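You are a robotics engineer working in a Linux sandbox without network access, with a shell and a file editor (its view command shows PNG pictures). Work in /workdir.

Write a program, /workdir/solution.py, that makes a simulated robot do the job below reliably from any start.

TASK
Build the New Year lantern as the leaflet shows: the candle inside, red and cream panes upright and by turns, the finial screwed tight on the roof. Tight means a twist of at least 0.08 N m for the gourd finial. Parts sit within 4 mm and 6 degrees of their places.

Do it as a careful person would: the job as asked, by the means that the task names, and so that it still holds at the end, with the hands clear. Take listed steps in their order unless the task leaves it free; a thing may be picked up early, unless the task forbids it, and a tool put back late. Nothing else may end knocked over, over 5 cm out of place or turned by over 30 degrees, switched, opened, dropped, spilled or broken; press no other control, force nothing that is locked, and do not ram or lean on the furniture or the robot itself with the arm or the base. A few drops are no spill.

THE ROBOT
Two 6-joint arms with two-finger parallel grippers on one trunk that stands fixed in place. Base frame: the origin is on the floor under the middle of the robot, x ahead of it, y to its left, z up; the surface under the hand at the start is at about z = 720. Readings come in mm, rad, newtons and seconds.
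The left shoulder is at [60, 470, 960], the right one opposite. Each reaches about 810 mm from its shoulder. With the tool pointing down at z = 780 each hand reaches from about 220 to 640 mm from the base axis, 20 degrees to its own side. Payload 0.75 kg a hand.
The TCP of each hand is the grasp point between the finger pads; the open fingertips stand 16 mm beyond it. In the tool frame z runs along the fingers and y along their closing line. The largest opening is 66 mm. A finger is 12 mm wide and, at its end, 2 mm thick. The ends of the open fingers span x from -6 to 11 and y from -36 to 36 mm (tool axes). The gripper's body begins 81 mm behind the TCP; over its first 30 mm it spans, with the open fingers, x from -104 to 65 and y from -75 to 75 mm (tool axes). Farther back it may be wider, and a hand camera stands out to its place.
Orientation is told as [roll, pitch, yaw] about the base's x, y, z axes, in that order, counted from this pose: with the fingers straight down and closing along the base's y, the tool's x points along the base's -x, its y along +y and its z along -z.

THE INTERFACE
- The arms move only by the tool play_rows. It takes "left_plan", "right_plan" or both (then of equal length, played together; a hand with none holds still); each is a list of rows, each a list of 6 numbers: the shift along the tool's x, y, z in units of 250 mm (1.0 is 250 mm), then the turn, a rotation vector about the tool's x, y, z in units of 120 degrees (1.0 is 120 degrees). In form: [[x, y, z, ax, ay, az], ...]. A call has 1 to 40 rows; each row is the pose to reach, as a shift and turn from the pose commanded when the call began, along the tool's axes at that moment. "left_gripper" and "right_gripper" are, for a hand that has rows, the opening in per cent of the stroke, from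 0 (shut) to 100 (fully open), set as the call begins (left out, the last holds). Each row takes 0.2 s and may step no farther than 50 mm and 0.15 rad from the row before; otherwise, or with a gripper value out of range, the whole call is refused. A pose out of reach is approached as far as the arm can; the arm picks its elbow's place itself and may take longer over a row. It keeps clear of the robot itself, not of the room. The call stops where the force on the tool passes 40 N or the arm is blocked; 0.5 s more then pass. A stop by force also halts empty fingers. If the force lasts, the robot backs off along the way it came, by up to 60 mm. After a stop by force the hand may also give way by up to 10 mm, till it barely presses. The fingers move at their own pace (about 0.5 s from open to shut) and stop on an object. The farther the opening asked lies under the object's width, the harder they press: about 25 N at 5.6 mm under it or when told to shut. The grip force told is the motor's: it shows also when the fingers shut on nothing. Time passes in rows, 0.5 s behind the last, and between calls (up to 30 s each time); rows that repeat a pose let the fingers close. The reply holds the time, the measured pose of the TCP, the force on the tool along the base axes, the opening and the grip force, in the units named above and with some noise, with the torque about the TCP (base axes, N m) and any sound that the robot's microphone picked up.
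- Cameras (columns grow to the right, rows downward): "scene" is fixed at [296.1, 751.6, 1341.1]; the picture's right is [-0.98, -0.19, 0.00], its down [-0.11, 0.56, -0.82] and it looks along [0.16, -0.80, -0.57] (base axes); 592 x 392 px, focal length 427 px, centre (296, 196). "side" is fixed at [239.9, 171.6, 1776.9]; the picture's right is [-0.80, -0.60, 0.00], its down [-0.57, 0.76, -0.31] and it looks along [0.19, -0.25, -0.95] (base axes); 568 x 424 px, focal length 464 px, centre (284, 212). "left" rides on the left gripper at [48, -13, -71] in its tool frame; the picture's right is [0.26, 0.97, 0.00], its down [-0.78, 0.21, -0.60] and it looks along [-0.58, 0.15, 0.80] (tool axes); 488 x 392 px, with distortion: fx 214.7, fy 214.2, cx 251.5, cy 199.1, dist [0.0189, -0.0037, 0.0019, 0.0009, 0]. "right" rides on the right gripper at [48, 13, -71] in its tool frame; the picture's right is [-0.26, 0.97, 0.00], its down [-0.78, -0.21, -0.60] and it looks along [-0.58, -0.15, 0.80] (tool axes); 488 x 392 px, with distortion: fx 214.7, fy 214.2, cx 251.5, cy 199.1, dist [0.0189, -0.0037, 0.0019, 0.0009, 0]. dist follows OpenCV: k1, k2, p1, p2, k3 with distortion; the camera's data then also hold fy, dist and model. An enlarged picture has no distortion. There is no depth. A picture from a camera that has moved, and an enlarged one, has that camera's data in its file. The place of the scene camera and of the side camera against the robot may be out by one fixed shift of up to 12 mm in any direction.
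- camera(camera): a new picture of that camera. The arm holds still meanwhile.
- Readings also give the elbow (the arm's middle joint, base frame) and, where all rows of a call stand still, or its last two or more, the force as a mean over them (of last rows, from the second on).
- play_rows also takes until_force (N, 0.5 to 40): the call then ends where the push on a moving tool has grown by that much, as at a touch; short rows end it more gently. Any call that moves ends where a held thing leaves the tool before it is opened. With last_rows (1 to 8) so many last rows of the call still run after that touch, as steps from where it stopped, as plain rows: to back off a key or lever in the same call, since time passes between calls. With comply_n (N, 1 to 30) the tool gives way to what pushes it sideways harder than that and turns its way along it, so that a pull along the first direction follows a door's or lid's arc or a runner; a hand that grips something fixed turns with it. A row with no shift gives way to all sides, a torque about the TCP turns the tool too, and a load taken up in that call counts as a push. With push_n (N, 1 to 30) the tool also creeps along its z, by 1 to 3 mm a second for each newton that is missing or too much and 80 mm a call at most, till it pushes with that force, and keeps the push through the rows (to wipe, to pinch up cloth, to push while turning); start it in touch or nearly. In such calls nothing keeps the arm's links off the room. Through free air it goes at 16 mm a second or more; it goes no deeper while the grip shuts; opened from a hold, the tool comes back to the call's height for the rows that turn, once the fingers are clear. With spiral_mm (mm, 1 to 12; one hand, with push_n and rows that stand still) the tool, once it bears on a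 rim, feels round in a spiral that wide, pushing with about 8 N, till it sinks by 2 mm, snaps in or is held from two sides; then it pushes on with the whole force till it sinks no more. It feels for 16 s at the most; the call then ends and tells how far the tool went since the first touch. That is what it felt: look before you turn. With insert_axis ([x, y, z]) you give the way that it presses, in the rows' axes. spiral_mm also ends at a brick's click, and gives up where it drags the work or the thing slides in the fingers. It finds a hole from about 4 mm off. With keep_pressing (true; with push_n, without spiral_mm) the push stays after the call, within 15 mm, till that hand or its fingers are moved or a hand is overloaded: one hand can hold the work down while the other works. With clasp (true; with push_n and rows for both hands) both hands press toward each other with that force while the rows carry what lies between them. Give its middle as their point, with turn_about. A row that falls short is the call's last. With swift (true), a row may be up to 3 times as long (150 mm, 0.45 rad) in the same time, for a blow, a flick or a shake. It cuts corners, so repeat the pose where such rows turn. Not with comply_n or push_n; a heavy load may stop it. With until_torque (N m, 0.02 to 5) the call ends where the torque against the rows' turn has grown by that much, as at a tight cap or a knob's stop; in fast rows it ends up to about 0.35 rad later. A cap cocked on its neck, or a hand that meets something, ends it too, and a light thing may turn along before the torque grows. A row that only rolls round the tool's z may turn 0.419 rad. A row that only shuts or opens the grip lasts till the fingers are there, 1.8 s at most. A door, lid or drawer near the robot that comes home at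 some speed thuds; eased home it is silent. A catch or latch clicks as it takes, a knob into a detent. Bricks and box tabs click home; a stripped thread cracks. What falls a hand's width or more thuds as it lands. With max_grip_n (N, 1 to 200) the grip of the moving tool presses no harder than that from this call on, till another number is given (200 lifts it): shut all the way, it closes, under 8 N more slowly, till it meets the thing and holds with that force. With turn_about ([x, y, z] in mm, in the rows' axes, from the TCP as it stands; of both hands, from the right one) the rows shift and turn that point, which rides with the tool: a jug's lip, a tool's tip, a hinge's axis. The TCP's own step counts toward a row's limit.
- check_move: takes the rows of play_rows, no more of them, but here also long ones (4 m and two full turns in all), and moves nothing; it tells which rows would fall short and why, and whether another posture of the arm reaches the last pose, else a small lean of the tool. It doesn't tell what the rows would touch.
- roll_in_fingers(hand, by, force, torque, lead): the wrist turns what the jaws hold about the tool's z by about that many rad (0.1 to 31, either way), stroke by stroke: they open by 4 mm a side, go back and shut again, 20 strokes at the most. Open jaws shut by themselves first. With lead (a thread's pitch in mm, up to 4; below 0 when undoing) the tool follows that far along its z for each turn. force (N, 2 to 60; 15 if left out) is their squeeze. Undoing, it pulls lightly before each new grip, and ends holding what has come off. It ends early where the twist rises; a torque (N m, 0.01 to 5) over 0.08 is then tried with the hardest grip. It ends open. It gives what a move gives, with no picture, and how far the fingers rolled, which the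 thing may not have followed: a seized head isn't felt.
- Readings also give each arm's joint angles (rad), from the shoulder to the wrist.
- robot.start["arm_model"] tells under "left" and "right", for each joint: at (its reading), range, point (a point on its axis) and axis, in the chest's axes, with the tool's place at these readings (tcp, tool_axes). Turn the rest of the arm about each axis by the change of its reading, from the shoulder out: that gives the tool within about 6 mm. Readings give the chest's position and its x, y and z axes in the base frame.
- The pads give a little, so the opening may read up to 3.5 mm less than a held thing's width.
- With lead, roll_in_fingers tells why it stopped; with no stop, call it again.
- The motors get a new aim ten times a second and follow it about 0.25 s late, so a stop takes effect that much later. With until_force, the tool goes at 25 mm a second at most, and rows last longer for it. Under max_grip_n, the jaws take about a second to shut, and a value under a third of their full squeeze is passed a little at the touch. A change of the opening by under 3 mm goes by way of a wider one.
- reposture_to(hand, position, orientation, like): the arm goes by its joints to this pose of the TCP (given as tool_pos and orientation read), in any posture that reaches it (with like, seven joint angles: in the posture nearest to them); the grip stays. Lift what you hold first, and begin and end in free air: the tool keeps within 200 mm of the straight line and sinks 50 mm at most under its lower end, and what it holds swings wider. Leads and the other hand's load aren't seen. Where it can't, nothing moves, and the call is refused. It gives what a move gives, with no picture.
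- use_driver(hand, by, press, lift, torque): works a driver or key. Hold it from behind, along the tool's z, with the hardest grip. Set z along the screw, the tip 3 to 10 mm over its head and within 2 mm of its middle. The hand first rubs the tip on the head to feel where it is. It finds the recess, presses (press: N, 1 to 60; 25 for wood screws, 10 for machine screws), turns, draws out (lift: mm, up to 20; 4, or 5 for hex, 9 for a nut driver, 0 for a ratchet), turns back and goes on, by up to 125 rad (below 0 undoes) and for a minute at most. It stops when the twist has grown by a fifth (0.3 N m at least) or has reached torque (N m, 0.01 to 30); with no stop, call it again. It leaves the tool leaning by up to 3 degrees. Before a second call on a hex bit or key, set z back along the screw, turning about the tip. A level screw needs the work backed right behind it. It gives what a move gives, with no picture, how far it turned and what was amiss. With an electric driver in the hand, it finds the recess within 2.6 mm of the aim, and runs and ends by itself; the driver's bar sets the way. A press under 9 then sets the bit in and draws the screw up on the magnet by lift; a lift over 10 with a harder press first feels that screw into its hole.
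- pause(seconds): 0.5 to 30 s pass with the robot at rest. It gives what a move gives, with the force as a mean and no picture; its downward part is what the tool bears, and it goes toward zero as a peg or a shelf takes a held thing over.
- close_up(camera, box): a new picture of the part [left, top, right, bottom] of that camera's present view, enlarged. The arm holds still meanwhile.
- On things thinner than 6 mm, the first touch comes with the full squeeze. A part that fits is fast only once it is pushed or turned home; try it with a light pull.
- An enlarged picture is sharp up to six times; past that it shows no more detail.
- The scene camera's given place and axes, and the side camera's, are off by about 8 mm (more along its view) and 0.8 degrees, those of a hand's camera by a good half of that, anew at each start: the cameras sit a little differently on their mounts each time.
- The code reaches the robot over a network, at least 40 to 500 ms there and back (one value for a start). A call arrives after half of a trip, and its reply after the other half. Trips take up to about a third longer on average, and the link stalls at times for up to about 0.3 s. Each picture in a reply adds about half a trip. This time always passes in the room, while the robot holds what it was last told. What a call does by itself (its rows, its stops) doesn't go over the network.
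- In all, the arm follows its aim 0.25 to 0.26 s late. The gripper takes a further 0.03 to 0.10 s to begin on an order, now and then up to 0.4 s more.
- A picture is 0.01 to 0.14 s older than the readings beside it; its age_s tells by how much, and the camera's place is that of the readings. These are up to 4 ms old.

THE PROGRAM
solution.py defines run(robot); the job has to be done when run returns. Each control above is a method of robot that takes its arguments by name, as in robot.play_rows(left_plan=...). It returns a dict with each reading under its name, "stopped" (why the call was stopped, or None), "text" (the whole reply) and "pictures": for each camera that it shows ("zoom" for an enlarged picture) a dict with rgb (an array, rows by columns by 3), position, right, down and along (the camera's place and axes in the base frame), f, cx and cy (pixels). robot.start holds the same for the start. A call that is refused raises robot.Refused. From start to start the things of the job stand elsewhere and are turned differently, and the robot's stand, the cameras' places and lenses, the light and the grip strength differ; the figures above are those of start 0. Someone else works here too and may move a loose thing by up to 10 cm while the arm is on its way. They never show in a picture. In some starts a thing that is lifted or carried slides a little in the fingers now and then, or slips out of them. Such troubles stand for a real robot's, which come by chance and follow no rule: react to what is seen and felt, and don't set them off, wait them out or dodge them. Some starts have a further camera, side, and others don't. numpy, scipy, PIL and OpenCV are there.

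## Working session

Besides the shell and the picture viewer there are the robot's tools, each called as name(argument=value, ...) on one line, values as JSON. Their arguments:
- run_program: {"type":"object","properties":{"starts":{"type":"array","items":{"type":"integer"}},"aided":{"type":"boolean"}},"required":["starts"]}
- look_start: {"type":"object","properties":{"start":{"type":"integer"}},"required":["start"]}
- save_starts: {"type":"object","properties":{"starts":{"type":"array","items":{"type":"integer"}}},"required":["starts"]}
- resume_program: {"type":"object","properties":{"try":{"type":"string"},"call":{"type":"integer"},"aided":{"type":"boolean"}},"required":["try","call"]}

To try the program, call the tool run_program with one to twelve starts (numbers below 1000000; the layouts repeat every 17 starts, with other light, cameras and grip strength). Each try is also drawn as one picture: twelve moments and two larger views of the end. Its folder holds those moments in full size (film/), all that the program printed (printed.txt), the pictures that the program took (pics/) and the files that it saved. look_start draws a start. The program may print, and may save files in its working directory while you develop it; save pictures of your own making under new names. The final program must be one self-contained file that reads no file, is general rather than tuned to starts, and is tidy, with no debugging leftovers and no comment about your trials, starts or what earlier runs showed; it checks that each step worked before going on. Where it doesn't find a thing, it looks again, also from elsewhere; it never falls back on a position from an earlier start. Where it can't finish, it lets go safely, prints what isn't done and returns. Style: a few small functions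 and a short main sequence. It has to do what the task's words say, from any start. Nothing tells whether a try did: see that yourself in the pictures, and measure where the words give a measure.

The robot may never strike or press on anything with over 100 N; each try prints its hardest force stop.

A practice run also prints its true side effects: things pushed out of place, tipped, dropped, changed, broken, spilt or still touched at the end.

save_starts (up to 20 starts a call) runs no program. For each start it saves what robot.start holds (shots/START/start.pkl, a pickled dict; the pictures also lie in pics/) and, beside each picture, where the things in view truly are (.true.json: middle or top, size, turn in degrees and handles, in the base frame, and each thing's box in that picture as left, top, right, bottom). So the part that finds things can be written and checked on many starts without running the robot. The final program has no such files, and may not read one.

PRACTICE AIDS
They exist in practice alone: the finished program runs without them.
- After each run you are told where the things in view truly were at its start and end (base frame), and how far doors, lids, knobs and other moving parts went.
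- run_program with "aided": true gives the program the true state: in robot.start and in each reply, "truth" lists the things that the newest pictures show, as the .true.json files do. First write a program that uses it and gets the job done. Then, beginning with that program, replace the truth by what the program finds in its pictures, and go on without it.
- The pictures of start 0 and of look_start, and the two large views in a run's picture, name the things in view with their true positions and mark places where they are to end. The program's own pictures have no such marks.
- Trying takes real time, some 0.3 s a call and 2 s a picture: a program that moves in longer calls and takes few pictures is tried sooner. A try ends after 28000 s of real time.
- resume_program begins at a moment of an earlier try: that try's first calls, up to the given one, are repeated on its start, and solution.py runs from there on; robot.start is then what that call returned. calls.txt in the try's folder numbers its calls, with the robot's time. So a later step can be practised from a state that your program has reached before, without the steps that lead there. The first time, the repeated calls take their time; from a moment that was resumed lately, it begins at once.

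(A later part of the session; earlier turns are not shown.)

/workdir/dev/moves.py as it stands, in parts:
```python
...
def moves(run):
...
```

```bash
cd /workdir; for d in runs/019_start*; do echo "== $d: $(tail -1 $d/log.txt | cut -d']' -f1)"; grep -h "STOPPED\|SLIPPED\|text: sound\|sound" $d/log.txt | cut -c1-170 | head -8; done
```

```text
== runs/019_start1: [378 557 1137
== runs/019_start11: [221 423 941
== runs/019_start13: [563 943 2070
== runs/019_start14: [630 964 2366
[437 662 1569] STOPPED play_rows stopped in row 9 (left hand): the held thing left the tool; the commanded pose is now the measured one
[437 662 1569] SLIPPED crown14 believed [686.43 335.18 777.26] width 0.0
[619 944 2309] STOPPED play_rows stopped in row 8 (right hand): the torque grew by the amount asked; the commanded pose is now the measured one
== runs/019_start2: [474 861 1699
== runs/019_start3: [449 749 1730
== runs/019_start4: [70 113 261
== runs/019_start5: [680 1339 2935
[669 1315 2906] STOPPED play_rows stopped in row 26 (right hand): the torque grew by the amount asked; the commanded pose is now the measured one
== runs/019_start6: [606 1030 2282
[502 909 2065] STOPPED play_rows stopped in row 2 (left hand): the force on the tool passed its limit at 40 N (the readings are from after the stop); the commanded pose i
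[534 936 2109] STOPPED play_rows stopped in row 2 (left hand): the force on the tool passed its limit at 40 N (the readings are from after the stop); the commanded pose i
[544 950 2136] STOPPED play_rows stopped in row 3 (left hand): the force on the tool passed its limit at 40 N (the readings are from after the stop); the commanded pose i
[547 953 2141] STOPPED play_rows stopped in row 3 (left hand): the force on the tool passed its limit at 40 N (the readings are from after the stop); the commanded pose i
[557 967 2158] STOPPED play_rows stopped in row 5 (left hand): the force on the tool passed its limit at 65 N (the readings are from after the stop); the commanded pose i
[567 982 2174] STOPPED play_rows stopped in row 5 (left hand): the force on the tool passed its limit at 40 N (the readings are from after the stop); the commanded pose i
[570 985 2178] STOPPED play_rows stopped in row 4 (left hand): the force on the tool passed its limit at 40 N (the readings are from after the stop); the commanded pose i
[576 992 2190] STOPPED play_rows stopped in row 3 (left hand): the force on the tool passed its limit at 40 N (the readings are from after the stop); the commanded pose i
== runs/019_start7: [780 1313 2976
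[769 1289 2941] STOPPED play_rows stopped in row 7 (right hand): the torque grew by the amount asked; the commanded pose is now the measured one
== runs/019_start8: [336 434 1022
== runs/019_start9: [217 426 755
```

```bash
cd /workdir; for n in 5 7 14; do echo "=== $n"; sed -n '/STEP put_finial/,$p' runs/019_start$n/log.txt | grep "FINIAL\|STOPPED\|roll\|TRUE\|STEP" | sed 's/force \[[^]]*\]//' | cut -c1-200 | awk '/roll 0.04/{printf "%s ", $(NF-4); next} {print ""; printf "%s", $0}' | grep -v "TRUE lantern roof\|^$" | tail -42; echo; done
```

```text
=== 5
[591 1140 2574] STEP put_finial
[608 1187 2671]     roll 2.75 q6 -0.052 -> 2.689 lag 8.7 torque [-0.21, -0.02, 0.07]  w 22.8 grip 32.8
[611 1188 2686] FINIAL on roof [ 0.   -0.13 75.58] lean 0.2 hand [-1.39  2.64 95.71] roof [-0.1 -0.4  0.5] [ -0.    0.1 119.8] base yaw 33.9
[611 1188 2686]       TRUE lantern base [276.0, -62.0, 739.0] yaw 94.0 tilt 0 [720.0, 758.0]
[612 1195 2694]     roll -5.40 q6 2.696 -> -2.689 lag -9.5 torque [-0.01, -0.07, 0.04]  w 35.8 grip 0.00.01] 
[618 1207 2727]     roll 5.35 q6 -2.651 -> 2.682 lag 16.7 torque [-0.22, 0.04, 0.01]  w 23.5 grip 32.9
[621 1209 2738] FINIAL on roof [-0.   -0.15 74.7 ] lean 0.3 hand [-1.17  0.2  95.96] roof [-0.2 -0.6  0.5] [  0.    0.  120.2] base yaw 34.0
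[621 1209 2738]       TRUE lantern base [276.0, -62.0, 739.0] yaw 94.0 tilt 0 [720.0, 758.0]
[622 1215 2741]     roll -5.40 q6 2.697 -> -2.686 lag -13.0 torque [0.2, -0.07, 0.01]  w 36.5 grip 0.00.03] 
[625 1222 2753]     roll 5.36 q6 -2.662 -> 2.692 lag 11.0 torque [0.1, -0.07, 0.05]  w 24.0 grip 33.4
[628 1224 2760] FINIAL on roof [ 0.04 -0.19 73.94] lean 0.3 hand [-2.05  1.84 97.45] roof [ 0.  -0.2  0.4] [  0.    0.  119.8] base yaw 34.2
[628 1224 2760]       TRUE lantern base [276.0, -62.0, 739.0] yaw 94.0 tilt 0 [720.0, 758.0]
[629 1230 2763]     roll -5.40 q6 2.700 -> -2.687 lag -9.9 torque [0.21, -0.18, 0.04]  w 36.0 grip 0.00.03] 
[633 1238 2775]     roll 5.35 q6 -2.648 -> 2.685 lag 15.2 torque [-0.23, 0.13, -0.04]  w 23.8 grip 32.9
[636 1240 2782] FINIAL on roof [ 0.03 -0.14 73.08] lean 0.4 hand [-1.11  0.11 96.79] roof [-0.1 -0.5  0.4] [  0.    0.  119.4] base yaw 34.2
[636 1240 2782]       TRUE lantern base [276.0, -62.0, 739.0] yaw 94.0 tilt 0 [720.0, 758.0]
[637 1246 2785]     roll -5.40 q6 2.699 -> -2.686 lag -13.5 torque [-0.19, 0.21, -0.02]  w 35.8 grip 0.0-0.01] 
[641 1254 2799]     roll 5.35 q6 -2.648 -> 2.686 lag 16.9 torque [-0.29, 0.09, 0.02]  w 23.5 grip 33.4
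[644 1256 2808] FINIAL on roof [ 0.03 -0.08 72.15] lean 0.4 hand [-1.89  0.46 94.8 ] roof [-0.3 -0.5  0.4] [  0.1   0.  120.1] base yaw 34.5
[644 1256 2808]       TRUE lantern base [276.0, -62.0, 739.0] yaw 94.0 tilt 0 [720.0, 758.0]
[645 1262 2811]     roll -5.40 q6 2.701 -> -2.692 lag -6.3 torque [-0.07, 0.12, -0.04]  w 35.5 grip 0.10.05] 
[650 1274 2828]     roll 5.36 q6 -2.655 -> 2.693 lag 10.5 torque [-0.16, 0.15, 0.04]  w 24.0 grip 33.0
[653 1275 2837] FINIAL on roof [ 0.07 -0.08 71.43] lean 0.3 hand [-1.17  1.35 93.57] roof [-0.1 -0.4  0.4] [  0.1   0.  118.8] base yaw 33.9
[653 1275 2837]       TRUE lantern base [276.0, -62.0, 739.0] yaw 94.0 tilt 0 [720.0, 758.0]
[654 1281 2840]     roll -5.40 q6 2.704 -> -2.687 lag -12.8 torque [-0.19, 0.19, 0.0]  w 36.0 grip 0.10.02] 
[658 1290 2856]     roll 5.35 q6 -2.649 -> 2.690 lag 12.1 torque [0.2, -0.08, -0.01]  w 23.2 grip 33.2
[661 1292 2865] FINIAL on roof [ 0.11 -0.05 70.63] lean 0.5 hand [-1.92  0.46 92.07] roof [-0.1 -0.1  0.4] [  0.1   0.1 120. ] base yaw 34.8
[661 1292 2865]       TRUE lantern base [276.0, -62.0, 739.0] yaw 94.0 tilt 0 [720.0, 758.0]
[662 1298 2869]     roll -5.40 q6 2.698 -> -2.684 lag -12.1 torque [0.02, 0.05, -0.03]  w 36.2 grip 0.00.07] 0.01] 0.05] 0.06] 0.01] 
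[669 1315 2906] STOPPED play_rows stopped in row 26 (right hand): the torque grew by the amount asked; the commanded pose is now the measured one
[670 1316 2909]     roll 5.20 q6 -2.496 -> 1.195 lag 0.1 torque [0.28, -0.14, 0.02]  w 24.0 grip 33.40.13] 0.2] 0.17] 
[676 1321 2923] FINIAL on roof [ 0.15 -0.04 70.1 ] lean 0.3 hand [-0.91  0.19 93.93] roof [-0.  -0.1  0.4] [  0.1   0.1 118.8] base yaw 34.8
[676 1321 2923]       TRUE lantern base [276.0, -62.0, 739.0] yaw 94.0 tilt 0 [720.0, 758.0]
[678 1328 2927] STEP withdraw

=== 7
[670 1104 2619] STEP put_finial
[699 1158 2702]     roll 2.73 q6 -0.027 -> 2.689 lag 8.0 torque [-0.17, 0.13, -0.04]  w 22.5 grip 23.9
[702 1160 2708] FINIAL on roof [ 0.26 -0.3  75.92] lean 0.6 hand [  0.74  -0.49 100.72] roof [ 0.3 -0.7  0.4] [ -0.    0.1 120.2] base yaw 31.3
[702 1160 2708]       TRUE lantern base [269.0, -65.0, 739.0] yaw -29.0 tilt 0 [720.0, 758.0]
[703 1165 2711]     roll -5.39 q6 2.692 -> -2.681 lag -14.1 torque [0.03, 0.05, -0.01]  w 35.5 grip 0.10.04] 
[707 1173 2724]     roll 5.34 q6 -2.635 -> 2.685 lag 13.3 torque [0.05, -0.16, 0.06]  w 22.5 grip 23.7
[710 1174 2731] FINIAL on roof [ 0.15 -0.22 75.18] lean 0.7 hand [-0.73 -0.25 95.78] roof [ 0.4 -0.5  0.4] [ -0.1   0.1 118.8] base yaw 30.5
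[710 1174 2731]       TRUE lantern base [269.0, -65.0, 739.0] yaw -29.0 tilt 0 [720.0, 758.0]
[711 1180 2735]     roll -5.39 q6 2.691 -> -2.676 lag -15.8 torque [-0.08, 0.16, -0.03]  w 36.3 grip 0.10.05] 
[715 1189 2751]     roll 5.34 q6 -2.641 -> 2.691 lag 10.6 torque [-0.12, 0.06, -0.03]  w 23.9 grip 23.9
[718 1191 2758] FINIAL on roof [ 0.26 -0.06 74.38] lean 0.7 hand [-0.57 -1.27 96.01] roof [ 0.4 -0.3  0.4] [ -0.    0.1 118.8] base yaw 30.6
[718 1191 2758]       TRUE lantern base [269.0, -65.0, 739.0] yaw -29.0 tilt 0 [720.0, 758.0]
[719 1196 2761]     roll -5.39 q6 2.694 -> -2.679 lag -13.1 torque [-0.16, 0.06, 0.01]  w 35.9 grip 0.00.01] 
[723 1204 2775]     roll 5.34 q6 -2.641 -> 2.695 lag 6.2 torque [0.07, -0.13, 0.05]  w 23.7 grip 24.3
[726 1206 2783] FINIAL on roof [ 0.35  0.04 73.62] lean 0.8 hand [-0.4  -1.43 93.71] roof [ 0.3 -0.3  0.4] [ -0.    0.1 118.7] base yaw 30.6
[726 1206 2783]       TRUE lantern base [269.0, -65.0, 739.0] yaw -29.0 tilt 0 [720.0, 758.0]
[727 1211 2788]     roll -5.40 q6 2.695 -> -2.689 lag -5.4 torque [-0.24, 0.07, -0.02]  w 35.7 grip 0.00.05] 
[730 1217 2802]     roll 5.36 q6 -2.655 -> 2.689 lag 12.6 torque [-0.29, 0.12, -0.02]  w 23.1 grip 23.6
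[733 1219 2809] FINIAL on roof [ 0.22 -0.13 72.67] lean 0.5 hand [-0.36 -1.79 94.76] roof [ 0.4 -0.2  0.4] [ -0.    0.1 118.6] base yaw 30.7
[733 1219 2809]       TRUE lantern base [269.0, -65.0, 739.0] yaw -29.0 tilt 0 [720.0, 758.0]
[734 1224 2813]     roll -5.40 q6 2.696 -> -2.683 lag -11.7 torque [-0.26, 0.1, 0.01]  w 35.9 grip 0.10.06] 
[738 1232 2829]     roll 5.34 q6 -2.643 -> 2.685 lag 13.8 torque [0.25, -0.13, 0.04]  w 23.3 grip 24.2
[741 1233 2835] FINIAL on roof [ 0.4   0.01 71.81] lean 0.5 hand [-0.16 -1.62 93.69] roof [ 0.4 -0.2  0.4] [  0.    0.  118.7] base yaw 30.7
[741 1233 2835]       TRUE lantern base [269.0, -65.0, 739.0] yaw -29.0 tilt 0 [720.0, 758.0]
[742 1239 2839]     roll -5.39 q6 2.693 -> -2.678 lag -15.5 torque [0.04, 0.02, -0.01]  w 36.3 grip 0.20.02] 
[746 1248 2858]     roll 5.34 q6 -2.642 -> 2.689 lag 13.8 torque [0.21, -0.21, 0.02]  w 23.9 grip 24.0
[749 1250 2865] FINIAL on roof [ 0.39  0.07 71.04] lean 0.6 hand [ 0.07 -1.69 91.9 ] roof [ 0.4 -0.2  0.3] [  0.    0.1 118.7] base yaw 30.6
[749 1250 2865]       TRUE lantern base [269.0, -65.0, 739.0] yaw -29.0 tilt 0 [720.0, 758.0]
[750 1255 2869]     roll -5.40 q6 2.696 -> -2.686 lag -7.6 torque [-0.22, 0.05, 0.0]  w 35.9 grip 0.00.0] 0.02] 0.02] 0.06] 0.07] 
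[757 1270 2908]     roll 5.20 q6 -2.496 -> 2.693 lag 10.4 torque [-0.11, -0.08, 0.04]  w 23.1 grip 24.2
[760 1272 2917] FINIAL on roof [ 0.39  0.07 70.41] lean 0.7 hand [-0.54 -1.64 92.62] roof [ 0.3 -0.1  0.4] [  0.    0.1 118.7] base yaw 30.6
[760 1272 2917]       TRUE lantern base [269.0, -65.0, 739.0] yaw -29.0 tilt 0 [720.0, 758.0]
[761 1277 2920]     roll -5.39 q6 2.693 -> -2.676 lag -13.5 torque [0.06, 0.0, 0.02]  w 36.1 grip 0.00.04] -0.01] -0.03] 0.04] 0.04] 
[769 1289 2941] STOPPED play_rows stopped in row 7 (right hand): the torque grew by the amount asked; the commanded pose is now the measured one
[770 1290 2944]     roll 5.18 q6 -2.480 -> -1.636 lag 1.1 torque [0.22, -0.13, -0.02]  w 23.7 grip 23.70.09] 0.19] 0.17] 
[776 1294 2963] FINIAL on roof [ 0.2   0.07 69.93] lean 0.6 hand [-2.38 -2.19 92.04] roof [0.5 0.1 0.4] [  0.1   0.1 120.1] base yaw 31.7
[776 1294 2963]       TRUE lantern base [269.0, -65.0, 739.0] yaw -29.0 tilt 0 [720.0, 758.0]
[778 1301 2968] STEP withdraw

=== 14
[516 784 1870] STEP put_finial
[548 834 2011]     roll 2.76 q6 -0.057 -> 2.693 lag 9.6 torque [0.25, -0.17, 0.02]  w 22.5 grip 32.8
[551 836 2019] FINIAL on roof [ 0.17  0.12 75.81] lean 0.1 hand [ 0.35 -0.6  99.19] roof [ 0.9 -0.3  0.1] [   0.1   -0.1 -179.6] base yaw 35.2
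[551 836 2019]       TRUE lantern base [279.0, -66.0, 739.0] yaw -144.0 tilt 0 [720.0, 758.0]
[552 840 2025]     roll -5.40 q6 2.698 -> -2.685 lag -11.5 torque [-0.11, 0.11, -0.07]  w 36.6 grip 0.10.0] 
[558 850 2047]     roll 5.34 q6 -2.643 -> 2.698 lag 4.4 torque [-0.21, 0.02, 0.03]  w 23.4 grip 33.2
[561 851 2054] FINIAL on roof [ 0.33  0.14 75.35] lean 0.1 hand [-1.09 -0.23 97.03] roof [0.7 0.1 0.1] [ -0.1   0.1 178.5] base yaw 34.7
[561 851 2054]       TRUE lantern base [279.0, -66.0, 739.0] yaw -144.0 tilt 0 [720.0, 758.0]
[562 856 2058]     roll -5.40 q6 2.700 -> -2.686 lag -11.3 torque [-0.23, 0.19, -0.03]  w 36.3 grip 0.10.05] 
[566 863 2072]     roll 5.35 q6 -2.647 -> 2.688 lag 12.8 torque [-0.24, -0.03, -0.03]  w 24.0 grip 32.8
[569 864 2078] FINIAL on roof [ 0.4   0.15 74.55] lean 0.2 hand [-0.91 -0.46 97.52] roof [0.6 0.2 0.1] [ -0.1   0.1 178.6] base yaw 34.7
[569 864 2078]       TRUE lantern base [279.0, -66.0, 739.0] yaw -145.0 tilt 0 [720.0, 758.0]
[570 869 2081]     roll -5.39 q6 2.693 -> -2.679 lag -14.0 torque [-0.22, 0.2, -0.01]  w 36.0 grip 0.10.03] 
[575 877 2097]     roll 5.34 q6 -2.640 -> 2.694 lag 8.1 torque [-0.12, -0.01, 0.07]  w 22.5 grip 32.8
[578 879 2106] FINIAL on roof [ 0.54  0.09 73.71] lean 0.1 hand [-0.73 -1.97 94.55] roof [0.6 0.3 0.1] [  0.    0.1 178.6] base yaw 34.5
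[578 879 2106]       TRUE lantern base [279.0, -66.0, 739.0] yaw -145.0 tilt 0 [720.0, 758.0]
[579 883 2112]     roll -5.40 q6 2.697 -> -2.683 lag -11.6 torque [-0.2, 0.2, -0.03]  w 36.3 grip 0.10.08] 
[583 890 2136]     roll 5.34 q6 -2.644 -> 2.696 lag 6.2 torque [-0.21, 0.14, 0.03]  w 23.1 grip 32.7
[586 891 2145] FINIAL on roof [ 0.46  0.12 72.9 ] lean 0.3 hand [-1.15 -1.33 94.4 ] roof [0.5 0.4 0.1] [ -0.    0.1 178.5] base yaw 34.5
[586 891 2145]       TRUE lantern base [279.0, -66.0, 739.0] yaw -145.0 tilt 0 [720.0, 758.0]
[587 896 2148]     roll -5.40 q6 2.698 -> -2.684 lag -11.9 torque [0.16, -0.01, -0.02]  w 36.0 grip 0.10.01] 
[591 903 2163]     roll 5.35 q6 -2.647 -> 2.691 lag 14.5 torque [0.11, -0.16, 0.0]  w 24.0 grip 33.1
[594 904 2170] FINIAL on roof [ 0.44  0.1  72.1 ] lean 0.5 hand [-0.44 -0.86 93.85] roof [0.4 0.4 0.1] [ -0.    0.1 178.5] base yaw 34.5
[594 904 2170]       TRUE lantern base [279.0, -66.0, 739.0] yaw -145.0 tilt 0 [720.0, 758.0]
[595 908 2174]     roll -5.40 q6 2.701 -> -2.681 lag -13.4 torque [-0.21, 0.15, 0.0]  w 36.0 grip 0.00.06] 
[599 916 2202]     roll 5.34 q6 -2.641 -> 2.690 lag 10.7 torque [0.12, -0.21, 0.07]  w 23.4 grip 33.3
[602 918 2216] FINIAL on roof [ 0.44  0.08 71.22] lean 0.4 hand [-0.94 -0.3  91.98] roof [0.5 0.4 0. ] [  0.    0.1 178.7] base yaw 34.4
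[602 918 2216]       TRUE lantern base [279.0, -66.0, 739.0] yaw -145.0 tilt 0 [720.0, 758.0]
[603 922 2225]     roll -5.40 q6 2.695 -> -2.685 lag -9.2 torque [0.26, -0.08, 0.0]  w 36.3 grip 0.00.04] 
[607 929 2259]     roll 5.35 q6 -2.648 -> 2.688 lag 14.5 torque [-0.07, 0.11, 0.01]  w 23.1 grip 32.9
[610 930 2271] FINIAL on roof [ 0.42  0.06 70.44] lean 0.5 hand [-1.22 -0.71 92.4 ] roof [0.5 0.5 0. ] [ -0.    0.1 178.7] base yaw 34.3
[610 930 2271]       TRUE lantern base [279.0, -66.0, 739.0] yaw -145.0 tilt 0 [720.0, 758.0]
[611 935 2278]     roll -5.40 q6 2.699 -> -2.684 lag -12.2 torque [0.13, -0.05, 0.0]  w 36.0 grip 0.00.09] -0.02] 0.06] -0.06] 0.04] 
[619 944 2309] STOPPED play_rows stopped in row 8 (right hand): the torque grew by the amount asked; the commanded pose is now the measured one
[620 944 2313]     roll 5.19 q6 -2.488 -> -1.417 lag 4.1 torque [-0.28, 0.23, -0.01]  w 23.7 grip 32.80.18] 0.22] 0.11] 
[626 948 2340] FINIAL on roof [ 0.34  0.01 69.74] lean 0.4 hand [-0.95 -0.95 91.39] roof [0.8 0.3 0. ] [  0.1   0.  179.8] base yaw 35.3
[626 948 2340]       TRUE lantern base [279.0, -66.0, 739.0] yaw -145.0 tilt 0 [720.0, 758.0]
[628 954 2348] STEP withdraw
```

```bash
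cd /workdir; sed -n '/STEP put_panes/,/FAILED/p' runs/019_start1/log.txt | cut -c1-215 | head -90
```

```text
[245 382 847] STEP put_panes
[246 386 852]   travel l [ 203.  114. 1000.] err [-2.5 -0.6 -1.4] [ 0.2 -0.1  0.1] q [-1.19 -0.05  1.95  0.01  0.58 -0.03] cpu 0.0
[246 386 852] FIT red pane10
[246 386 852]   plan r red pane10 cost 1.12 tilt 12 q [ 0.61  0.67  1.47  0.18  0.86 -1.07]
[247 392 859]   travel r [ 431. -178.  887.] err [-4.6 -2.4 -6.2] [ 0.4 -0.9 -0.5] q [ 0.62  0.59  1.43  0.13  0.94 -1.06] cpu 0.1
[248 392 861]     measure r red pane10 score 0.89 amount 137 f 510 moved [ 2.5 -0.1 -0.7] [ 0.1 -0.2  0.1] sd [1.7 1.8 1.5] [1.3 1.3 1. ]
[249 395 865]      move r 9 by [  -4.   80.   56.    7. -123.  -21.] miss [ -4.2  -4.8 -15.1  14.6   8.8 -12.5]
[250 396 867]      move r 3 by [  4.   5.  15. -14.  -9.  12.] miss [ -4.3  -3.4 -13.4  16.5   3.3 -16. ]
[251 398 869]      move r 3 by [  4.   3.  13. -17.  -3.  16.] miss [ -4.3  -1.2 -16.1  15.4   9.3 -13.6]
[252 398 870]     measure r red pane10 score 0.84 amount 149 f 394 moved [ 0.2  0.  -0.4] [0.1 0.  0.1] sd [0.6 1.4 1. ] [0.6 0.2 0.3]
[252 398 870]    steer r red pane10 True before [-3.8 -3.6 -4.5] [ 0.1 -0.9 -0.1] after [-4.1 -5.  -4.8] [ 0.  -0.8 -0.1]
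[253 400 873]      move r 3 by [  5.  -2.  24. -14. -15.  12.] miss [ -3.4  -2.3 -17.6  15.3   9.2 -12.7]
[254 401 875]      move r 3 by [  3.   2.  18. -15.  -9.  13.] miss [ -2.2  -2.  -12.6  14.6   6.6 -11.8]
[255 403 878]      move r 2 by [  2.   2.  13. -15.  -7.  12.] miss [ -2.6  -1.9 -14.5  14.4  11.7 -17.1]
[256 404 880]      move r 2 by [  3.   2.  15. -14. -12.  17.] miss [ -2.1   0.5 -18.6  11.6  14.7 -11.8]
[257 404 881]     measure r red pane10 score 0.81 amount 149 f 398 moved [-0.3 -0.  -0.3] [0. 0. 0.] sd [0.4 1.3 0.7] [0.5 0.2 0.2]
[257 404 881]    steer r red pane10 True before [-4.  -2.8 -4.1] [-0.1 -0.6 -0.3] after [-3.9 -4.7 -4.4] [-0.1 -0.7 -0.3]
[258 406 884]      move r 3 by [  5.  -4.  26. -12. -19.  14.] miss [ -3.4  -0.2 -15.8  13.6  10.1 -14.2]
[259 407 886]      move r 2 by [  3.   0.  16. -14. -10.  14.] miss [ -2.7  -0.7 -15.7  13.4  10.5 -13.4]
[260 408 888]      move r 2 by [  3.   1.  16. -13. -10.  13.] miss [ -0.6  -1.9 -14.4  12.9  10.1 -11. ]
[261 410 891]      move r 2 by [  1.   2.  14. -13. -10.  11.] miss [  0.1  -1.4 -14.7  11.5   8.   -9.5]
[262 410 892]     measure r red pane10 score 0.86 amount 149 f 396 moved [ 0.1 -0.   0.1] [-0.  0. -0.] sd [0.3 1.2 0.7] [0.4 0.2 0.2]
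[262 410 892]    steer r red pane10 True before [-4.7 -2.4 -4. ] [ 0.1 -0.8 -0.2] after [-4.9 -4.3 -3.9] [ 0.1 -0.8 -0.2]
[263 411 895]      move r 3 by [  3.  -3.  23. -13. -12.  13.] miss [ -1.8  -1.  -16.7  17.4   5.9 -16.7]
[264 413 897]      move r 3 by [  2.   1.  17. -17.  -6.  17.] miss [ -2.8  -1.2 -14.6  18.    8.6 -18.4]
[265 414 900]      move r 2 by [  3.   1.  15. -18.  -9.  18.] miss [ -2.3  -0.3 -15.2  15.1  10.5 -17.3]
[266 416 902]      move r 2 by [  2.   0.  15. -15. -11.  17.] miss [ -2.6  -0.6 -17.1  16.   10.6 -14.8]
[267 416 903]     measure r red pane10 score 0.84 amount 149 f 396 moved [-0.  -0.  -0.1] [0. 0. 0.] sd [0.3 1.1 0.6] [0.4 0.2 0.2]
[267 416 903]    steer r red pane10 True before [-4.6 -3.1 -4.3] [-0.  -0.9 -0.3] after [-4.6 -4.6 -4.4] [-0.1 -0.9 -0.2]
[268 417 906]      move r 3 by [  5.  -3.  25. -15. -16.  16.] miss [ -2.2  -1.  -15.9  18.7   6.8 -17.9]
[269 419 908]      move r 3 by [  2.   1.  16. -19.  -7.  18.] miss [ -1.2   1.6 -16.4  16.5   8.4 -14. ]
[270 420 910]      move r 2 by [  1.  -2.  16. -17.  -8.  14.] miss [ -1.    1.5 -17.6  13.3   9.7 -11.6]
[271 422 913]      move r 2 by [  1.  -1.  18. -13. -10.  12.] miss [ -1.6  -0.2 -16.4  16.8  10.5 -16.4]
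[272 422 914]     measure r red pane10 score 0.85 amount 149 f 396 moved [ 0.1  0.  -0. ] [ 0. -0. -0.] sd [0.3 1.1 0.6] [0.4 0.2 0.2]
[272 422 914]    steer r red pane10 True before [-4.8 -2.5 -3.9] [-0.1 -0.9 -0.4] after [-4.8 -4.3 -3.8] [-0.1 -0.8 -0.3]
[272 422 914]   steered False
[273 423 916]   grip r 22 width 22.0 force 0.0 moved [-0.   1.7 -0.2] [ 0.1 -0.1 -0.1]
[274 426 920]      move r 7 by [  1. -60. -42. -15. 101.  25.] miss [ -5.3   3.2 -16.5  17.    5.3 -21.9]
[274 426 920]   plan r red pane10 cost 1.13 tilt 12 q [ 0.6   0.67  1.47  0.18  0.86 -1.08]
[275 427 923]      move r 2 by [ 10. -16.  36. -34.  -5.  41.] miss [ -6.3   0.7 -11.6  17.3   2.7 -19.7]
[275 427 923]   travel r [ 432. -179.  886.] err [-2.6 -3.2 -2.9] [ 0.1 -1.  -0.3] q [ 0.61  0.6   1.42  0.14  0.93 -1.08] cpu 0.0
[276 427 924]     measure r red pane10 score 0.87 amount 169 f 496 moved [ 0.1  0.5 -0.1] [0.2 0.8 0. ] sd [1.1 1.5 0.8] [1.3 1.3 1. ]
[277 430 928]      move r 8 by [ -1.  78.  41.  10. -98. -19.] miss [ -4.    1.7 -16.8  14.5  11.3 -11. ]
[278 430 929]     measure r red pane10 score 0.83 amount 150 f 396 moved [-0.2 -0.1 -0.1] [0.  0.1 0. ] sd [0.5 1.2 0.7] [0.5 0.2 0.3]
[278 430 929]    steer r red pane10 True before [-3.4 -3.1 -3.3] [-0.1 -0.8 -0. ] after [-3.4 -5.1 -3.4] [-0.1 -0.8 -0. ]
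[279 432 932]      move r 3 by [  6.  -6.  24. -14. -14.  13.] miss [ -3.   -0.1 -15.   16.3   8.2 -15.2]
[280 433 934]      move r 2 by [  3.   0.  15. -16.  -8.  15.] miss [ -2.8  -0.3 -14.6  16.2   8.6 -12. ]
[281 434 935]      move r 2 by [  3.   0.  15. -16.  -9.  12.] miss [ -2.8  -0.7 -14.8  16.2   9.1 -11.8]
[282 436 937]      move r 2 by [  3.   1.  15. -16.  -9.  12.] miss [ -2.9  -0.4 -15.1  15.    9.5 -11.3]
[283 436 938]     measure r red pane10 score 0.85 amount 149 f 398 moved [ 0.1 -0.1  0. ] [-0.1  0.   0. ] sd [0.3 1.1 0.6] [0.4 0.2 0.2]
[283 436 938]    steer r red pane10 True before [-3.9 -2.7 -3.8] [-0.  -0.8 -0.1] after [-4.1 -4.5 -3.9] [-0.  -0.8 -0.1]
[284 437 940]      move r 3 by [  5.  -4.  23. -15. -14.  13.] miss [ -2.9  -0.3 -19.5  17.9  10.5 -13.3]
[285 439 943]      move r 3 by [  3.   0.  20. -18. -11.  13.] miss [ -2.1  -0.7 -13.6  16.7   2.3 -12.4]
[286 440 945]      move r 3 by [  2.   1.  14. -17.  -2.  12.] miss [ -1.2  -1.5 -14.6  12.7  13.6 -12.2]
[287 442 947]      move r 2 by [  1.   1.  15. -13. -14.  12.] miss [ -1.   -0.6 -14.5  12.8  12.7 -12.2]
[288 442 948]     measure r red pane10 score 0.85 amount 158 f 398 moved [ 0.2  0.2 -0.1] [0. 0. 0.] sd [0.3 1.  0.6] [0.4 0.2 0.2]
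[288 442 948]    steer r red pane10 True before [-3.9 -1.6 -3.7] [-0.2 -0.7 -0.3] after [-4.  -3.4 -3.6] [-0.3 -0.6 -0.3]
[289 443 950]      move r 2 by [  3.  -5.  24. -12. -19.  12.] miss [ -4.   -0.7 -20.   17.2  11.5 -16.5]
[290 445 952]      move r 3 by [  4.   1.  20. -17. -12.  17.] miss [ -1.2   1.8 -17.5  16.5   9.6 -13.1]
[291 446 953]      move r 2 by [  1.  -2.  18. -17. -10.  13.] miss [  0.1   1.9 -17.9  13.    9.6  -8.8]
[292 448 955]      move r 2 by [ -0.  -2.  18. -13. -10.   9.] miss [ -0.    0.9 -17.4  14.   11.3 -11.4]
[293 448 957]     measure r red pane10 score 0.77 amount 149 f 396 moved [-0.5 -0.   0. ] [0.  0.  0.1] sd [0.3 1.  0.6] [0.4 0.2 0.2]
[293 448 957]    steer r red pane10 True before [-5.1 -2.2 -3.6] [-0.1 -0.8 -0.3] after [-4.9 -4.1 -3.6] [-0.1 -0.8 -0.2]
[294 449 959]      move r 3 by [  3.  -5.  25. -16. -15.  14.] miss [ -1.   -0.4 -14.2  18.8   6.5 -17.2]
[295 451 961]      move r 3 by [  1.   0.  14. -19.  -6.  17.] miss [ -0.2   0.6 -17.9  15.6  13.7 -16.3]
[296 452 963]      move r 3 by [  0.  -1.  18. -16. -14.  16.] miss [ -0.8  -1.4 -17.6  13.1  10.6  -9.1]
[297 454 965]      move r 3 by [  1.   1.  18. -13. -11.   9.] miss [ -0.8  -1.5 -17.6  17.   14.1 -13.5]
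[298 454 965]     measure r red pane10 score 0.84 amount 148 f 400 moved [0.1 0.1 0.1] [ 0. -0. -0.] sd [0.3 0.9 0.6] [0.4 0.2 0.2]
[298 454 965]    steer r red pane10 True before [-5.4 -2.  -4.8] [-0.2 -0.9 -0.3] after [-5.4 -3.6 -4.8] [-0.2 -0.9 -0.3]
[298 454 965]   steered False
[299 455 968]   grip r 22 width 22.0 force 0.0 moved [ 0.   1.7 -0.2] [0.1 0.1 0. ]
[300 458 971]      move r 7 by [  1. -58. -42. -15.  97.  25.] miss [ -1.7   4.9 -22.7  12.7   8.6 -12.2]
[300 458 971]   plan r red pane10 cost 1.14 tilt 12 q [ 0.59  0.68  1.45  0.2   0.88 -1.1 ]
[301 459 974]      move r 2 by [  4. -17.  41. -28. -11.  27.] miss [ -3.1   1.5 -18.8  13.5   9.2 -12.9]
[301 459 974]   travel r [ 435. -179.  886.] err [-4.2 -3.3 -4.2] [ 0.1 -0.9 -0.3] q [ 0.61  0.61  1.4   0.15  0.96 -1.08] cpu 0.0
[302 459 975]     measure r red pane10 score 0.84 amount 138 f 508 moved [-0.  -0.2  0.1] [0.  0.  0.2] sd [1.1 1.4 0.7] [1.3 1.3 1. ]
[303 462 978]      move r 9 by [   2.   66.   69.    4. -124.  -20.] miss [ -2.9  -0.8 -16.9  17.1  13.  -17.5]
[304 462 979]     measure r red pane10 score 0.84 amount 149 f 398 moved [ 0.3 -0.1 -0.1] [-0.  -0.  -0.1] sd [0.5 1.2 0.6] [0.5 0.2 0.3]
[304 462 979]    steer r red pane10 True before [-4.4 -2.6 -4.4] [-0.1 -0.9 -0.4] after [-4.4 -3.9 -4.4] [-0.3 -1.  -0.4]
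[305 464 982]      move r 3 by [  6.  -3.  24. -20. -18.  22.] miss [ -2.9  -0.7 -19.9  20.5  11.5 -16.8]
[306 465 983]      move r 3 by [  3.   1.  20. -20. -12.  17.] miss [ -2.6  -2.  -13.5  13.3   9.3 -17.9]
[307 467 985]      move r 2 by [  3.   2.  13. -13.  -9.  18.] miss [ -2.9  -1.  -15.4  13.1  14.7 -18.1]
[308 468 988]      move r 2 by [  3.   1.  15. -13. -15.  18.] miss [ -2.8  -1.3 -12.3  15.5   8.6 -17.8]
[309 468 989]     measure r red pane10 score 0.83 amount 150 f 396 moved [0.2 0.  0.3] [-0.1  0.  -0. ] sd [0.4 1.1 0.6] [0.4 0.2 0.2]
[309 468 989]    steer r red pane10 True before [-3.6 -2.1 -3.6] [-0.1 -0.8 -0.4] after [-3.5 -3.7 -3.7] [-0.2 -0.9 -0.5]
[310 470 991]      move r 2 by [  6.  -3.  20. -17. -14.  22.] miss [ -3.8  -1.6 -14.   15.    7.3 -15.5]
[311 471 993]      move r 2 by [  4.   2.  14. -15.  -7.  16.] miss [ -3.7   5.1 -14.4  17.5   8.2 -18.1]
[312 472 995]      move r 2 by [  4.  -5.  14. -18.  -8.  18.] miss [ -3.4   3.8 -14.1  15.    9.7 -19.1]
[313 474 997]      move r 2 by [  3.  -4.  14. -15. -10.  19.] miss [ -2.8  -0.5 -14.9  15.7   9.1 -11.2]
[314 474 998]     measure r red pane10 score 0.81 amount 150 f 398 moved [-0.1 -0.  -0. ] [-0. -0. -0.] sd [0.3 1.  0.6] [0.4 0.2 0.2]
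```

```bash
cd /workdir; grep -h "text:" runs/019_start*/log.txt | sed 's/^\[[^]]*\] *//' | sed 's/[0-9.]\+/N/g' | sort | uniq -c | sort -rn | head; cat > dev/misses.py <<'E'
import sys,pickle,glob,numpy as np
np.set_printoptions(precision=0,suppress=True,linewidth=200)
def load(run):
    f=open(glob.glob('/workdir/runs/'+run)[0]+'/moves.pkl','rb'); out=[]
    while True:
        try: out.append(pickle.load(f))
        except EOFError: return out
if __name__=='__main__':
    for d in load(sys.argv[1]):
        if d['side'][0]==sys.argv[2] and int(sys.argv[3])<=d['n']<=int(sys.argv[4]):
            print(d['n'],len(d['path']),'miss',(d['q1']-d['path'][-1])*1e3,'q',np.array2string(d['path'][-1],precision=2),'qmin2 %.2f q4 %.2f..%.2f'%(d['path'][:,2].min(),d['path'][:,4].min(),d['path'][:,4].max()),d['held'],d['free'],bool(d['stopped']))
E
python3 dev/misses.py 019_start1 r 0 250
```

```text
     72 text: stops so far: N, the hardest at N N
     45 text: left hand out of reach, approached as far as the arm can: row N (row N: joint N at its end (N is at the shoulder); short by N mm and N rad)
     13 text: stopped in row N (left hand): the force on the tool passed its limit at N N (the readings are from after the stop); the commanded pose is now the measured one
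      4 text: right hand out of reach, approached as far as the arm can: row N (row N: the arm would meet the robot's body; short by N mm and N rad)
      3 text: stopped in row N (right hand): the torque grew by the amount asked; the commanded pose is now the measured one
      1 text: stopped in row N (left hand): the held thing left the tool; the commanded pose is now the measured one
4 20 miss [ 3.  0. -4. -1.  4.  6.] q [ 0.36 -0.43  2.09 -0.    1.04  0.  ] qmin2 1.29 q4 1.04..1.38 None True False
6 13 miss [-1. -4.  3.  4. -2. -0.] q [ 0.91  0.09  1.75  0.    0.92 -0.  ] qmin2 1.75 q4 0.92..1.05 None True False
10 12 miss [-1.  2. -6.  1.  3. -2.] q [ 0.92  0.6   1.43 -0.21  0.53  0.25] qmin2 1.43 q4 0.53..0.91 None True False
12 16 miss [ 2. -1. -3. -3.  7.  0.] q [ 0.63  0.82  1.1   0.44  0.83 -1.01] qmin2 1.10 q4 0.54..0.83 None True False
14 23 miss [ 2. -1. -3. -3.  7.  0.] q [ 0.41 -0.23  2.06 -0.07  0.86  0.05] qmin2 1.09 q4 0.84..0.86 None True False
23 10 miss [-1. -1. -3.  2.  4.  1.] q [ 0.27  0.18  1.75 -0.07  0.74  0.03] qmin2 1.75 q4 0.74..0.86 None True False
26 14 miss [-5. -4. -0.  7.  1. -9.] q [ 0.37 -0.43  2.1  -0.06  1.01  0.  ] qmin2 1.75 q4 0.75..1.01 None True False
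53 37 miss [ 1.  3.  7.  0. -4. -0.] q [ 0.81  1.27  0.62 -0.31  0.64  0.42] qmin2 0.62 q4 0.64..1.01 None True False
55 6 miss [ 0. -1. -2. -3.  6.  2.] q [ 0.81  1.33  0.62 -0.33  0.59  0.45] qmin2 0.62 q4 0.59..0.63 None True False
57 2 miss [ 1. -4. 10. -6. -7.  6.] q [ 0.81  1.33  0.62 -0.33  0.59  0.45] qmin2 0.61 q4 0.59..0.59 None True False
60 2 miss [  2.  -7.  20. -12.  -2.  16.] q [ 0.81  1.33  0.63 -0.33  0.59  0.45] qmin2 0.62 q4 0.59..0.59 base True False
62 30 miss [-13.  19. -19.  -7.  -1.  -4.] q [ 1.29  0.76  1.85 -1.14  0.63  2.19] qmin2 0.65 q4 0.43..0.63 base True False
63 3 miss [-13.   6. -10.  -4.  -5. -13.] q [ 1.29  0.77  1.85 -1.14  0.63  2.2 ] qmin2 1.83 q4 0.63..0.63 base True False
65 7 miss [ -6.  -8.  -8.  -2.  -6. -10.] q [ 1.28  0.68  1.85 -1.06  0.67  2.08] qmin2 1.84 q4 0.63..0.67 None True False
66 25 miss [ -8. -11.  -4.  15.   2. -22.] q [ 1.12  0.24  1.9  -0.07  0.66  0.02] qmin2 1.84 q4 0.66..0.66 None True False
68 14 miss [-20.  -5.  -2.  35.  -8. -49.] q [ 1.16 -0.38  2.36 -0.13  0.52  0.12] qmin2 1.90 q4 0.52..0.66 None True False
246 22 miss [ -0.  -7. -12.  12.   5. -13.] q [ 0.62  0.59  1.44  0.11  0.93 -1.05] qmin2 1.44 q4 0.51..0.93 None True False
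248 9 miss [ -4.  -5. -15.  15.   9. -12.] q [ 0.61  0.67  1.48  0.13  0.82 -1.08] qmin2 1.42 q4 0.82..0.94 None True False
249 3 miss [ -4.  -3. -13.  17.   3. -16.] q [ 0.61  0.67  1.48  0.13  0.82 -1.08] qmin2 1.46 q4 0.82..0.83 None True False
250 3 miss [ -4.  -1. -16.  15.   9. -14.] q [ 0.61  0.67  1.48  0.13  0.82 -1.08] qmin2 1.47 q4 0.82..0.82 None True False
```

```bash
cd /workdir; grep -H "text: right hand out\|text: left hand out" runs/019_start*/log.txt | cut -c1-250 | awk 'NR<=6 || /right hand/'; for n in 1 2 8 9 11 3 13; do echo "== $n"; python3 - <<E
import sys; sys.path.insert(0,'dev')
from misses import *
for side in 'lr':
    ds=[d for d in load('019_start$n') if d['side'][0]==side and d['free']]
    for k in range(0,len(ds),max(1,len(ds)//7)):
        m=np.array([(d['q1']-d['path'][-1])*1e3 for d in ds[k:k+max(1,len(ds)//7)]])
        print(side,ds[k]['n'],np.median(m,0),end=' | ')
    print()
E
done
```

```text
runs/019_start1/log.txt:[63 103 228]    text: right hand out of reach, approached as far as the arm can: row 29 (row 29: the arm would meet the robot's body; short by 4.0 mm and 0.0 rad)
runs/019_start2/log.txt:[69 134 264]    text: right hand out of reach, approached as far as the arm can: row 30 (row 30: the arm would meet the robot's body; short by 4.0 mm and 0.0 rad)
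runs/019_start6/log.txt:[495 900 2055]    text: left hand out of reach, approached as far as the arm can: row 7 (row 7: joint 2 at its end (1 is at the shoulder); short by 8.0 mm and 0.0 rad)
runs/019_start6/log.txt:[496 902 2057]    text: left hand out of reach, approached as far as the arm can: row 2 (row 2: joint 2 at its end (1 is at the shoulder); short by 5.0 mm and 0.0 rad)
runs/019_start6/log.txt:[497 903 2058]    text: left hand out of reach, approached as far as the arm can: row 3 (row 3: joint 2 at its end (1 is at the shoulder); short by 5.0 mm and 0.0 rad)
runs/019_start6/log.txt:[498 904 2059]    text: left hand out of reach, approached as far as the arm can: row 3 (row 3: joint 2 at its end (1 is at the shoulder); short by 5.0 mm and 0.0 rad)
runs/019_start9/log.txt:[64 104 229]    text: right hand out of reach, approached as far as the arm can: row 7 (row 7: the arm would meet the robot's body; short by 5.0 mm and 0.017 rad)
runs/019_start9/log.txt:[65 106 234]    text: right hand out of reach, approached as far as the arm can: row 7 (row 7: the arm would meet the robot's body; short by 4.0 mm and 0.0 rad)
== 1
l 5 [ 2. -0. -1. -1.  2.  3.] | l 71 [ 0.  2.  0.  2.  0. -0.] | l 97 [-1. -2.  1.  2. -1. -3.] | l 124 [-1.  0.  1.  0.  0. -1.] | l 151 [-1.  2. -0.  0.  1. -3.] | l 182 [-1.  2. -1.  1. -0. -1.] | l 213 [-0. -1.  1.  4.  1. -3.] | l 236 [-2. -2. -1.  3. -1. -2.] | 
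r 4 [-1. -1. -3. -1.  0. -0.] | r 246 [ -3.  -1. -15.  15.   9. -13.] | r 267 [ -3.  -0. -15.  16.   9. -13.] | r 289 [ -2.  -1. -17.  15.  10. -16.] | r 311 [ -2.  -0. -18.  14.  12. -14.] | r 333 [ -2.   1. -21.  14.  13. -15.] | r 356 [ -2.  -1. -19.  14.  12. -12.] | r 377 [ -2.   5. -26.  14.  11. -16.] | 
== 2
l 5 [ 0. -2. -1.  1.  2. -2.] | l 60 [-0.  1.  2.  1.  0.  0.] | l 93 [-0. -0. -0.  0. -1.  0.] | l 115 [ 0.  0.  2. -2.  1.  0.] | l 143 [-0. -0.  1. -2. -1.  0.] | l 175 [ 0.  1.  1. -1. -2. -2.] | l 201 [-2.  0. -2. -1. -1. -2.] | l 227 [ 0.  1. -2.  0.  1. -0.] | 
r 4 [-5. -3. -3.  5.  3. -9.] | r 254 [ -5.  -1.  -9.  11.   9. -12.] | r 286 [-5. -0. -3.  1.  6. -5.] | r 327 [-5. -1. -6.  1.  8. -9.] | r 369 [ -5.   0.  -9.  12.   6. -15.] | r 403 [ -6.  -0.  -9.  12.   6. -14.] | r 435 [ -6.  -0.  -9.  13.   6. -19.] | r 467 [ -7.  -0. -11.  13.   7. -17.] | 
== 8
l 5 [-1. -0. -1.  2. -1. -1.] | l 75 [-0.  1.  0. -1. -2. -0.] | l 112 [ 0. -1. -0. -1.  1. -2.] | l 145 [-1.  2. -2.  1.  2. -0.] | l 183 [-1. -3.  1. -2.  1. -1.] | l 224 [ 0.  0. -2. -3.  0.  1.] | l 277 [-0.  1. -0. -1.  1.  2.] | l 324 [ 0. -0.  1. -3. -1.  5.] | 
r 4 [ 0. -2. -3. -2.  4.  2.] | r 10 [-1.  1.  2. -2.  1.  0.] | r 14 [-3. -1. -1.  2.  1. -0.] | r 25 [ 2.  3. -0.  1. -0.  0.] | r 56 [ 0.  2.  2. -5. -2.  6.] | r 61 [-1.  4. -1.  2.  2.  8.] | r 64 [ 0.  2. -2.  3.  3. -0.] | r 67 [ 0. -1. -4.  6.  2. -7.] | 
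== 9
l 5 [-1.  1. -5.  5. -0. -2.] | l 25 [ 0. -3.  2. -1. -1.  4.] | l 27 [-0. -2. -2.  4.  1. -1.] | l 29 [ 1.  1.  0. -2.  2.  2.] | l 31 [ 4.  0. -3. -5.  6.  8.] | l 38 [-0. -4.  2. -2. -1. -2.] | l 43 [-3. -0. -3.  4.  4. -3.] | l 47 [-1. -0. -1. -1.  1.  3.] | l 51 [-2. -1.  1.  1.  1. -4.] | l 55 [-3. -0. -0.  3.  2. -1.] | 
r 4 [-2.  4. -3.  1.  1. -4.] | r 75 [  -4.   40. -153.  -28.   89.   -2.] | r 96 [  -4.   41. -153.  -28.   89.   -5.] | r 119 [  -4.   39. -153.  -28.   90.   -4.] | r 142 [  -4.   38. -151.  -29.   88.   -2.] | r 164 [  -3.   40. -151.  -28.   88.   -5.] | r 187 [  -3.   39. -152.  -29.   89.   -3.] | r 208 [  -3.   38. -151.  -30.   89.   -2.] | 
== 11
l 5 [-2. -2. -1.  0.  1. -1.] | l 51 [ 0.  4. -2.  1.  0. -2.] | l 85 [ 0. -0.  1.  4. -1. -3.] | l 104 [-0. -1. -1. -2.  0.  1.] | l 128 [ 0. -1.  1.  1. -2. -2.] | l 153 [ 0. -1.  2. -1. -1.  1.] | l 177 [-0.  0.  2. -1. -1.  0.] | l 201 [-0.  1. -3. -3. -0.  0.] | 
r 4 [ 3.  4. -5. -2. -1.  5.] | r 9 [ 1. -3.  4. -3.  1.  4.] | r 13 [ 2. -2.  0. -0. -0.  2.] | r 24 [ 1. -2.  4. -3. -4.  4.] | r 58 [-0.  5. -2.  1.  3.  1.] | r 63 [-2.  4.  4. -1. -2.  3.] | r 66 [-1. -0. -1. -3. -0.  6.] | r 69 [ -3.   4. -10.   7.   4.  -8.] | 
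== 3
l 5 [-0. -1. -2.  0.  3. -1.] | l 56 [-0.  2. -1.  1.  2. -1.] | l 92 [-0. -1.  1.  0.  3. -3.] | l 119 [-1.  1. -0.  2.  1. -2.] | l 145 [-0.  1. -1. -1.  1. -2.] | l 170 [-0.  2.  1. -3.  1.  1.] | l 197 [ 0. -1.  2. -2. -0.  0.] | l 223 [-0.  0. -1.  3.  0. -6.] | 
r 4 [ 1.  2. -0. -0.  1.  1.] | r 67 [ 0. -1.  1. -0. -1.  1.] | r 259 [ 0.  0. -0. -1.  0. -1.] | r 292 [-0. -0.  1.  1. -0. -0.] | r 329 [-0.  0.  0.  1. -1. -0.] | r 365 [-1. -1.  1.  3. -1. -1.] | r 401 [-1. -2.  1.  1. -2. -3.] | r 439 [ 0.  0. -2.  1. -2. -3.] | 
== 13
l 5 [ 1. -1. -1.  0.  2.  2.] | l 55 [0. 1. 0. 1. 1. 3.] | l 98 [-0. -1.  2.  0. -1. -1.] | l 123 [ 1.  0. -1. -1. -1.  1.] | l 152 [-0.  1.  0. -1. -0.  0.] | l 179 [ 0.  1. -1. -0.  1.  0.] | l 203 [-1. -1.  0.  4. -0. -1.] | l 228 [-1.  3. -1.  3.  3. -6.] | 
r 4 [-0.  0. -1.  1.  0.  2.] | r 251 [ 0. -0. -0. -1.  1.  1.] | r 308 [ 0. -0. -1. -2. -2.  2.] | r 347 [ 0.  1. -1. -1. -1.  1.] | r 394 [-1. -2. -3.  0.  1. -0.] | r 440 [-0.  1. -2.  0.  1. -1.] | r 490 [-0. -1. -2.  0.  2.  1.] | r 552 [ 1. -1. -1. -3.  1.  2.] | 
```

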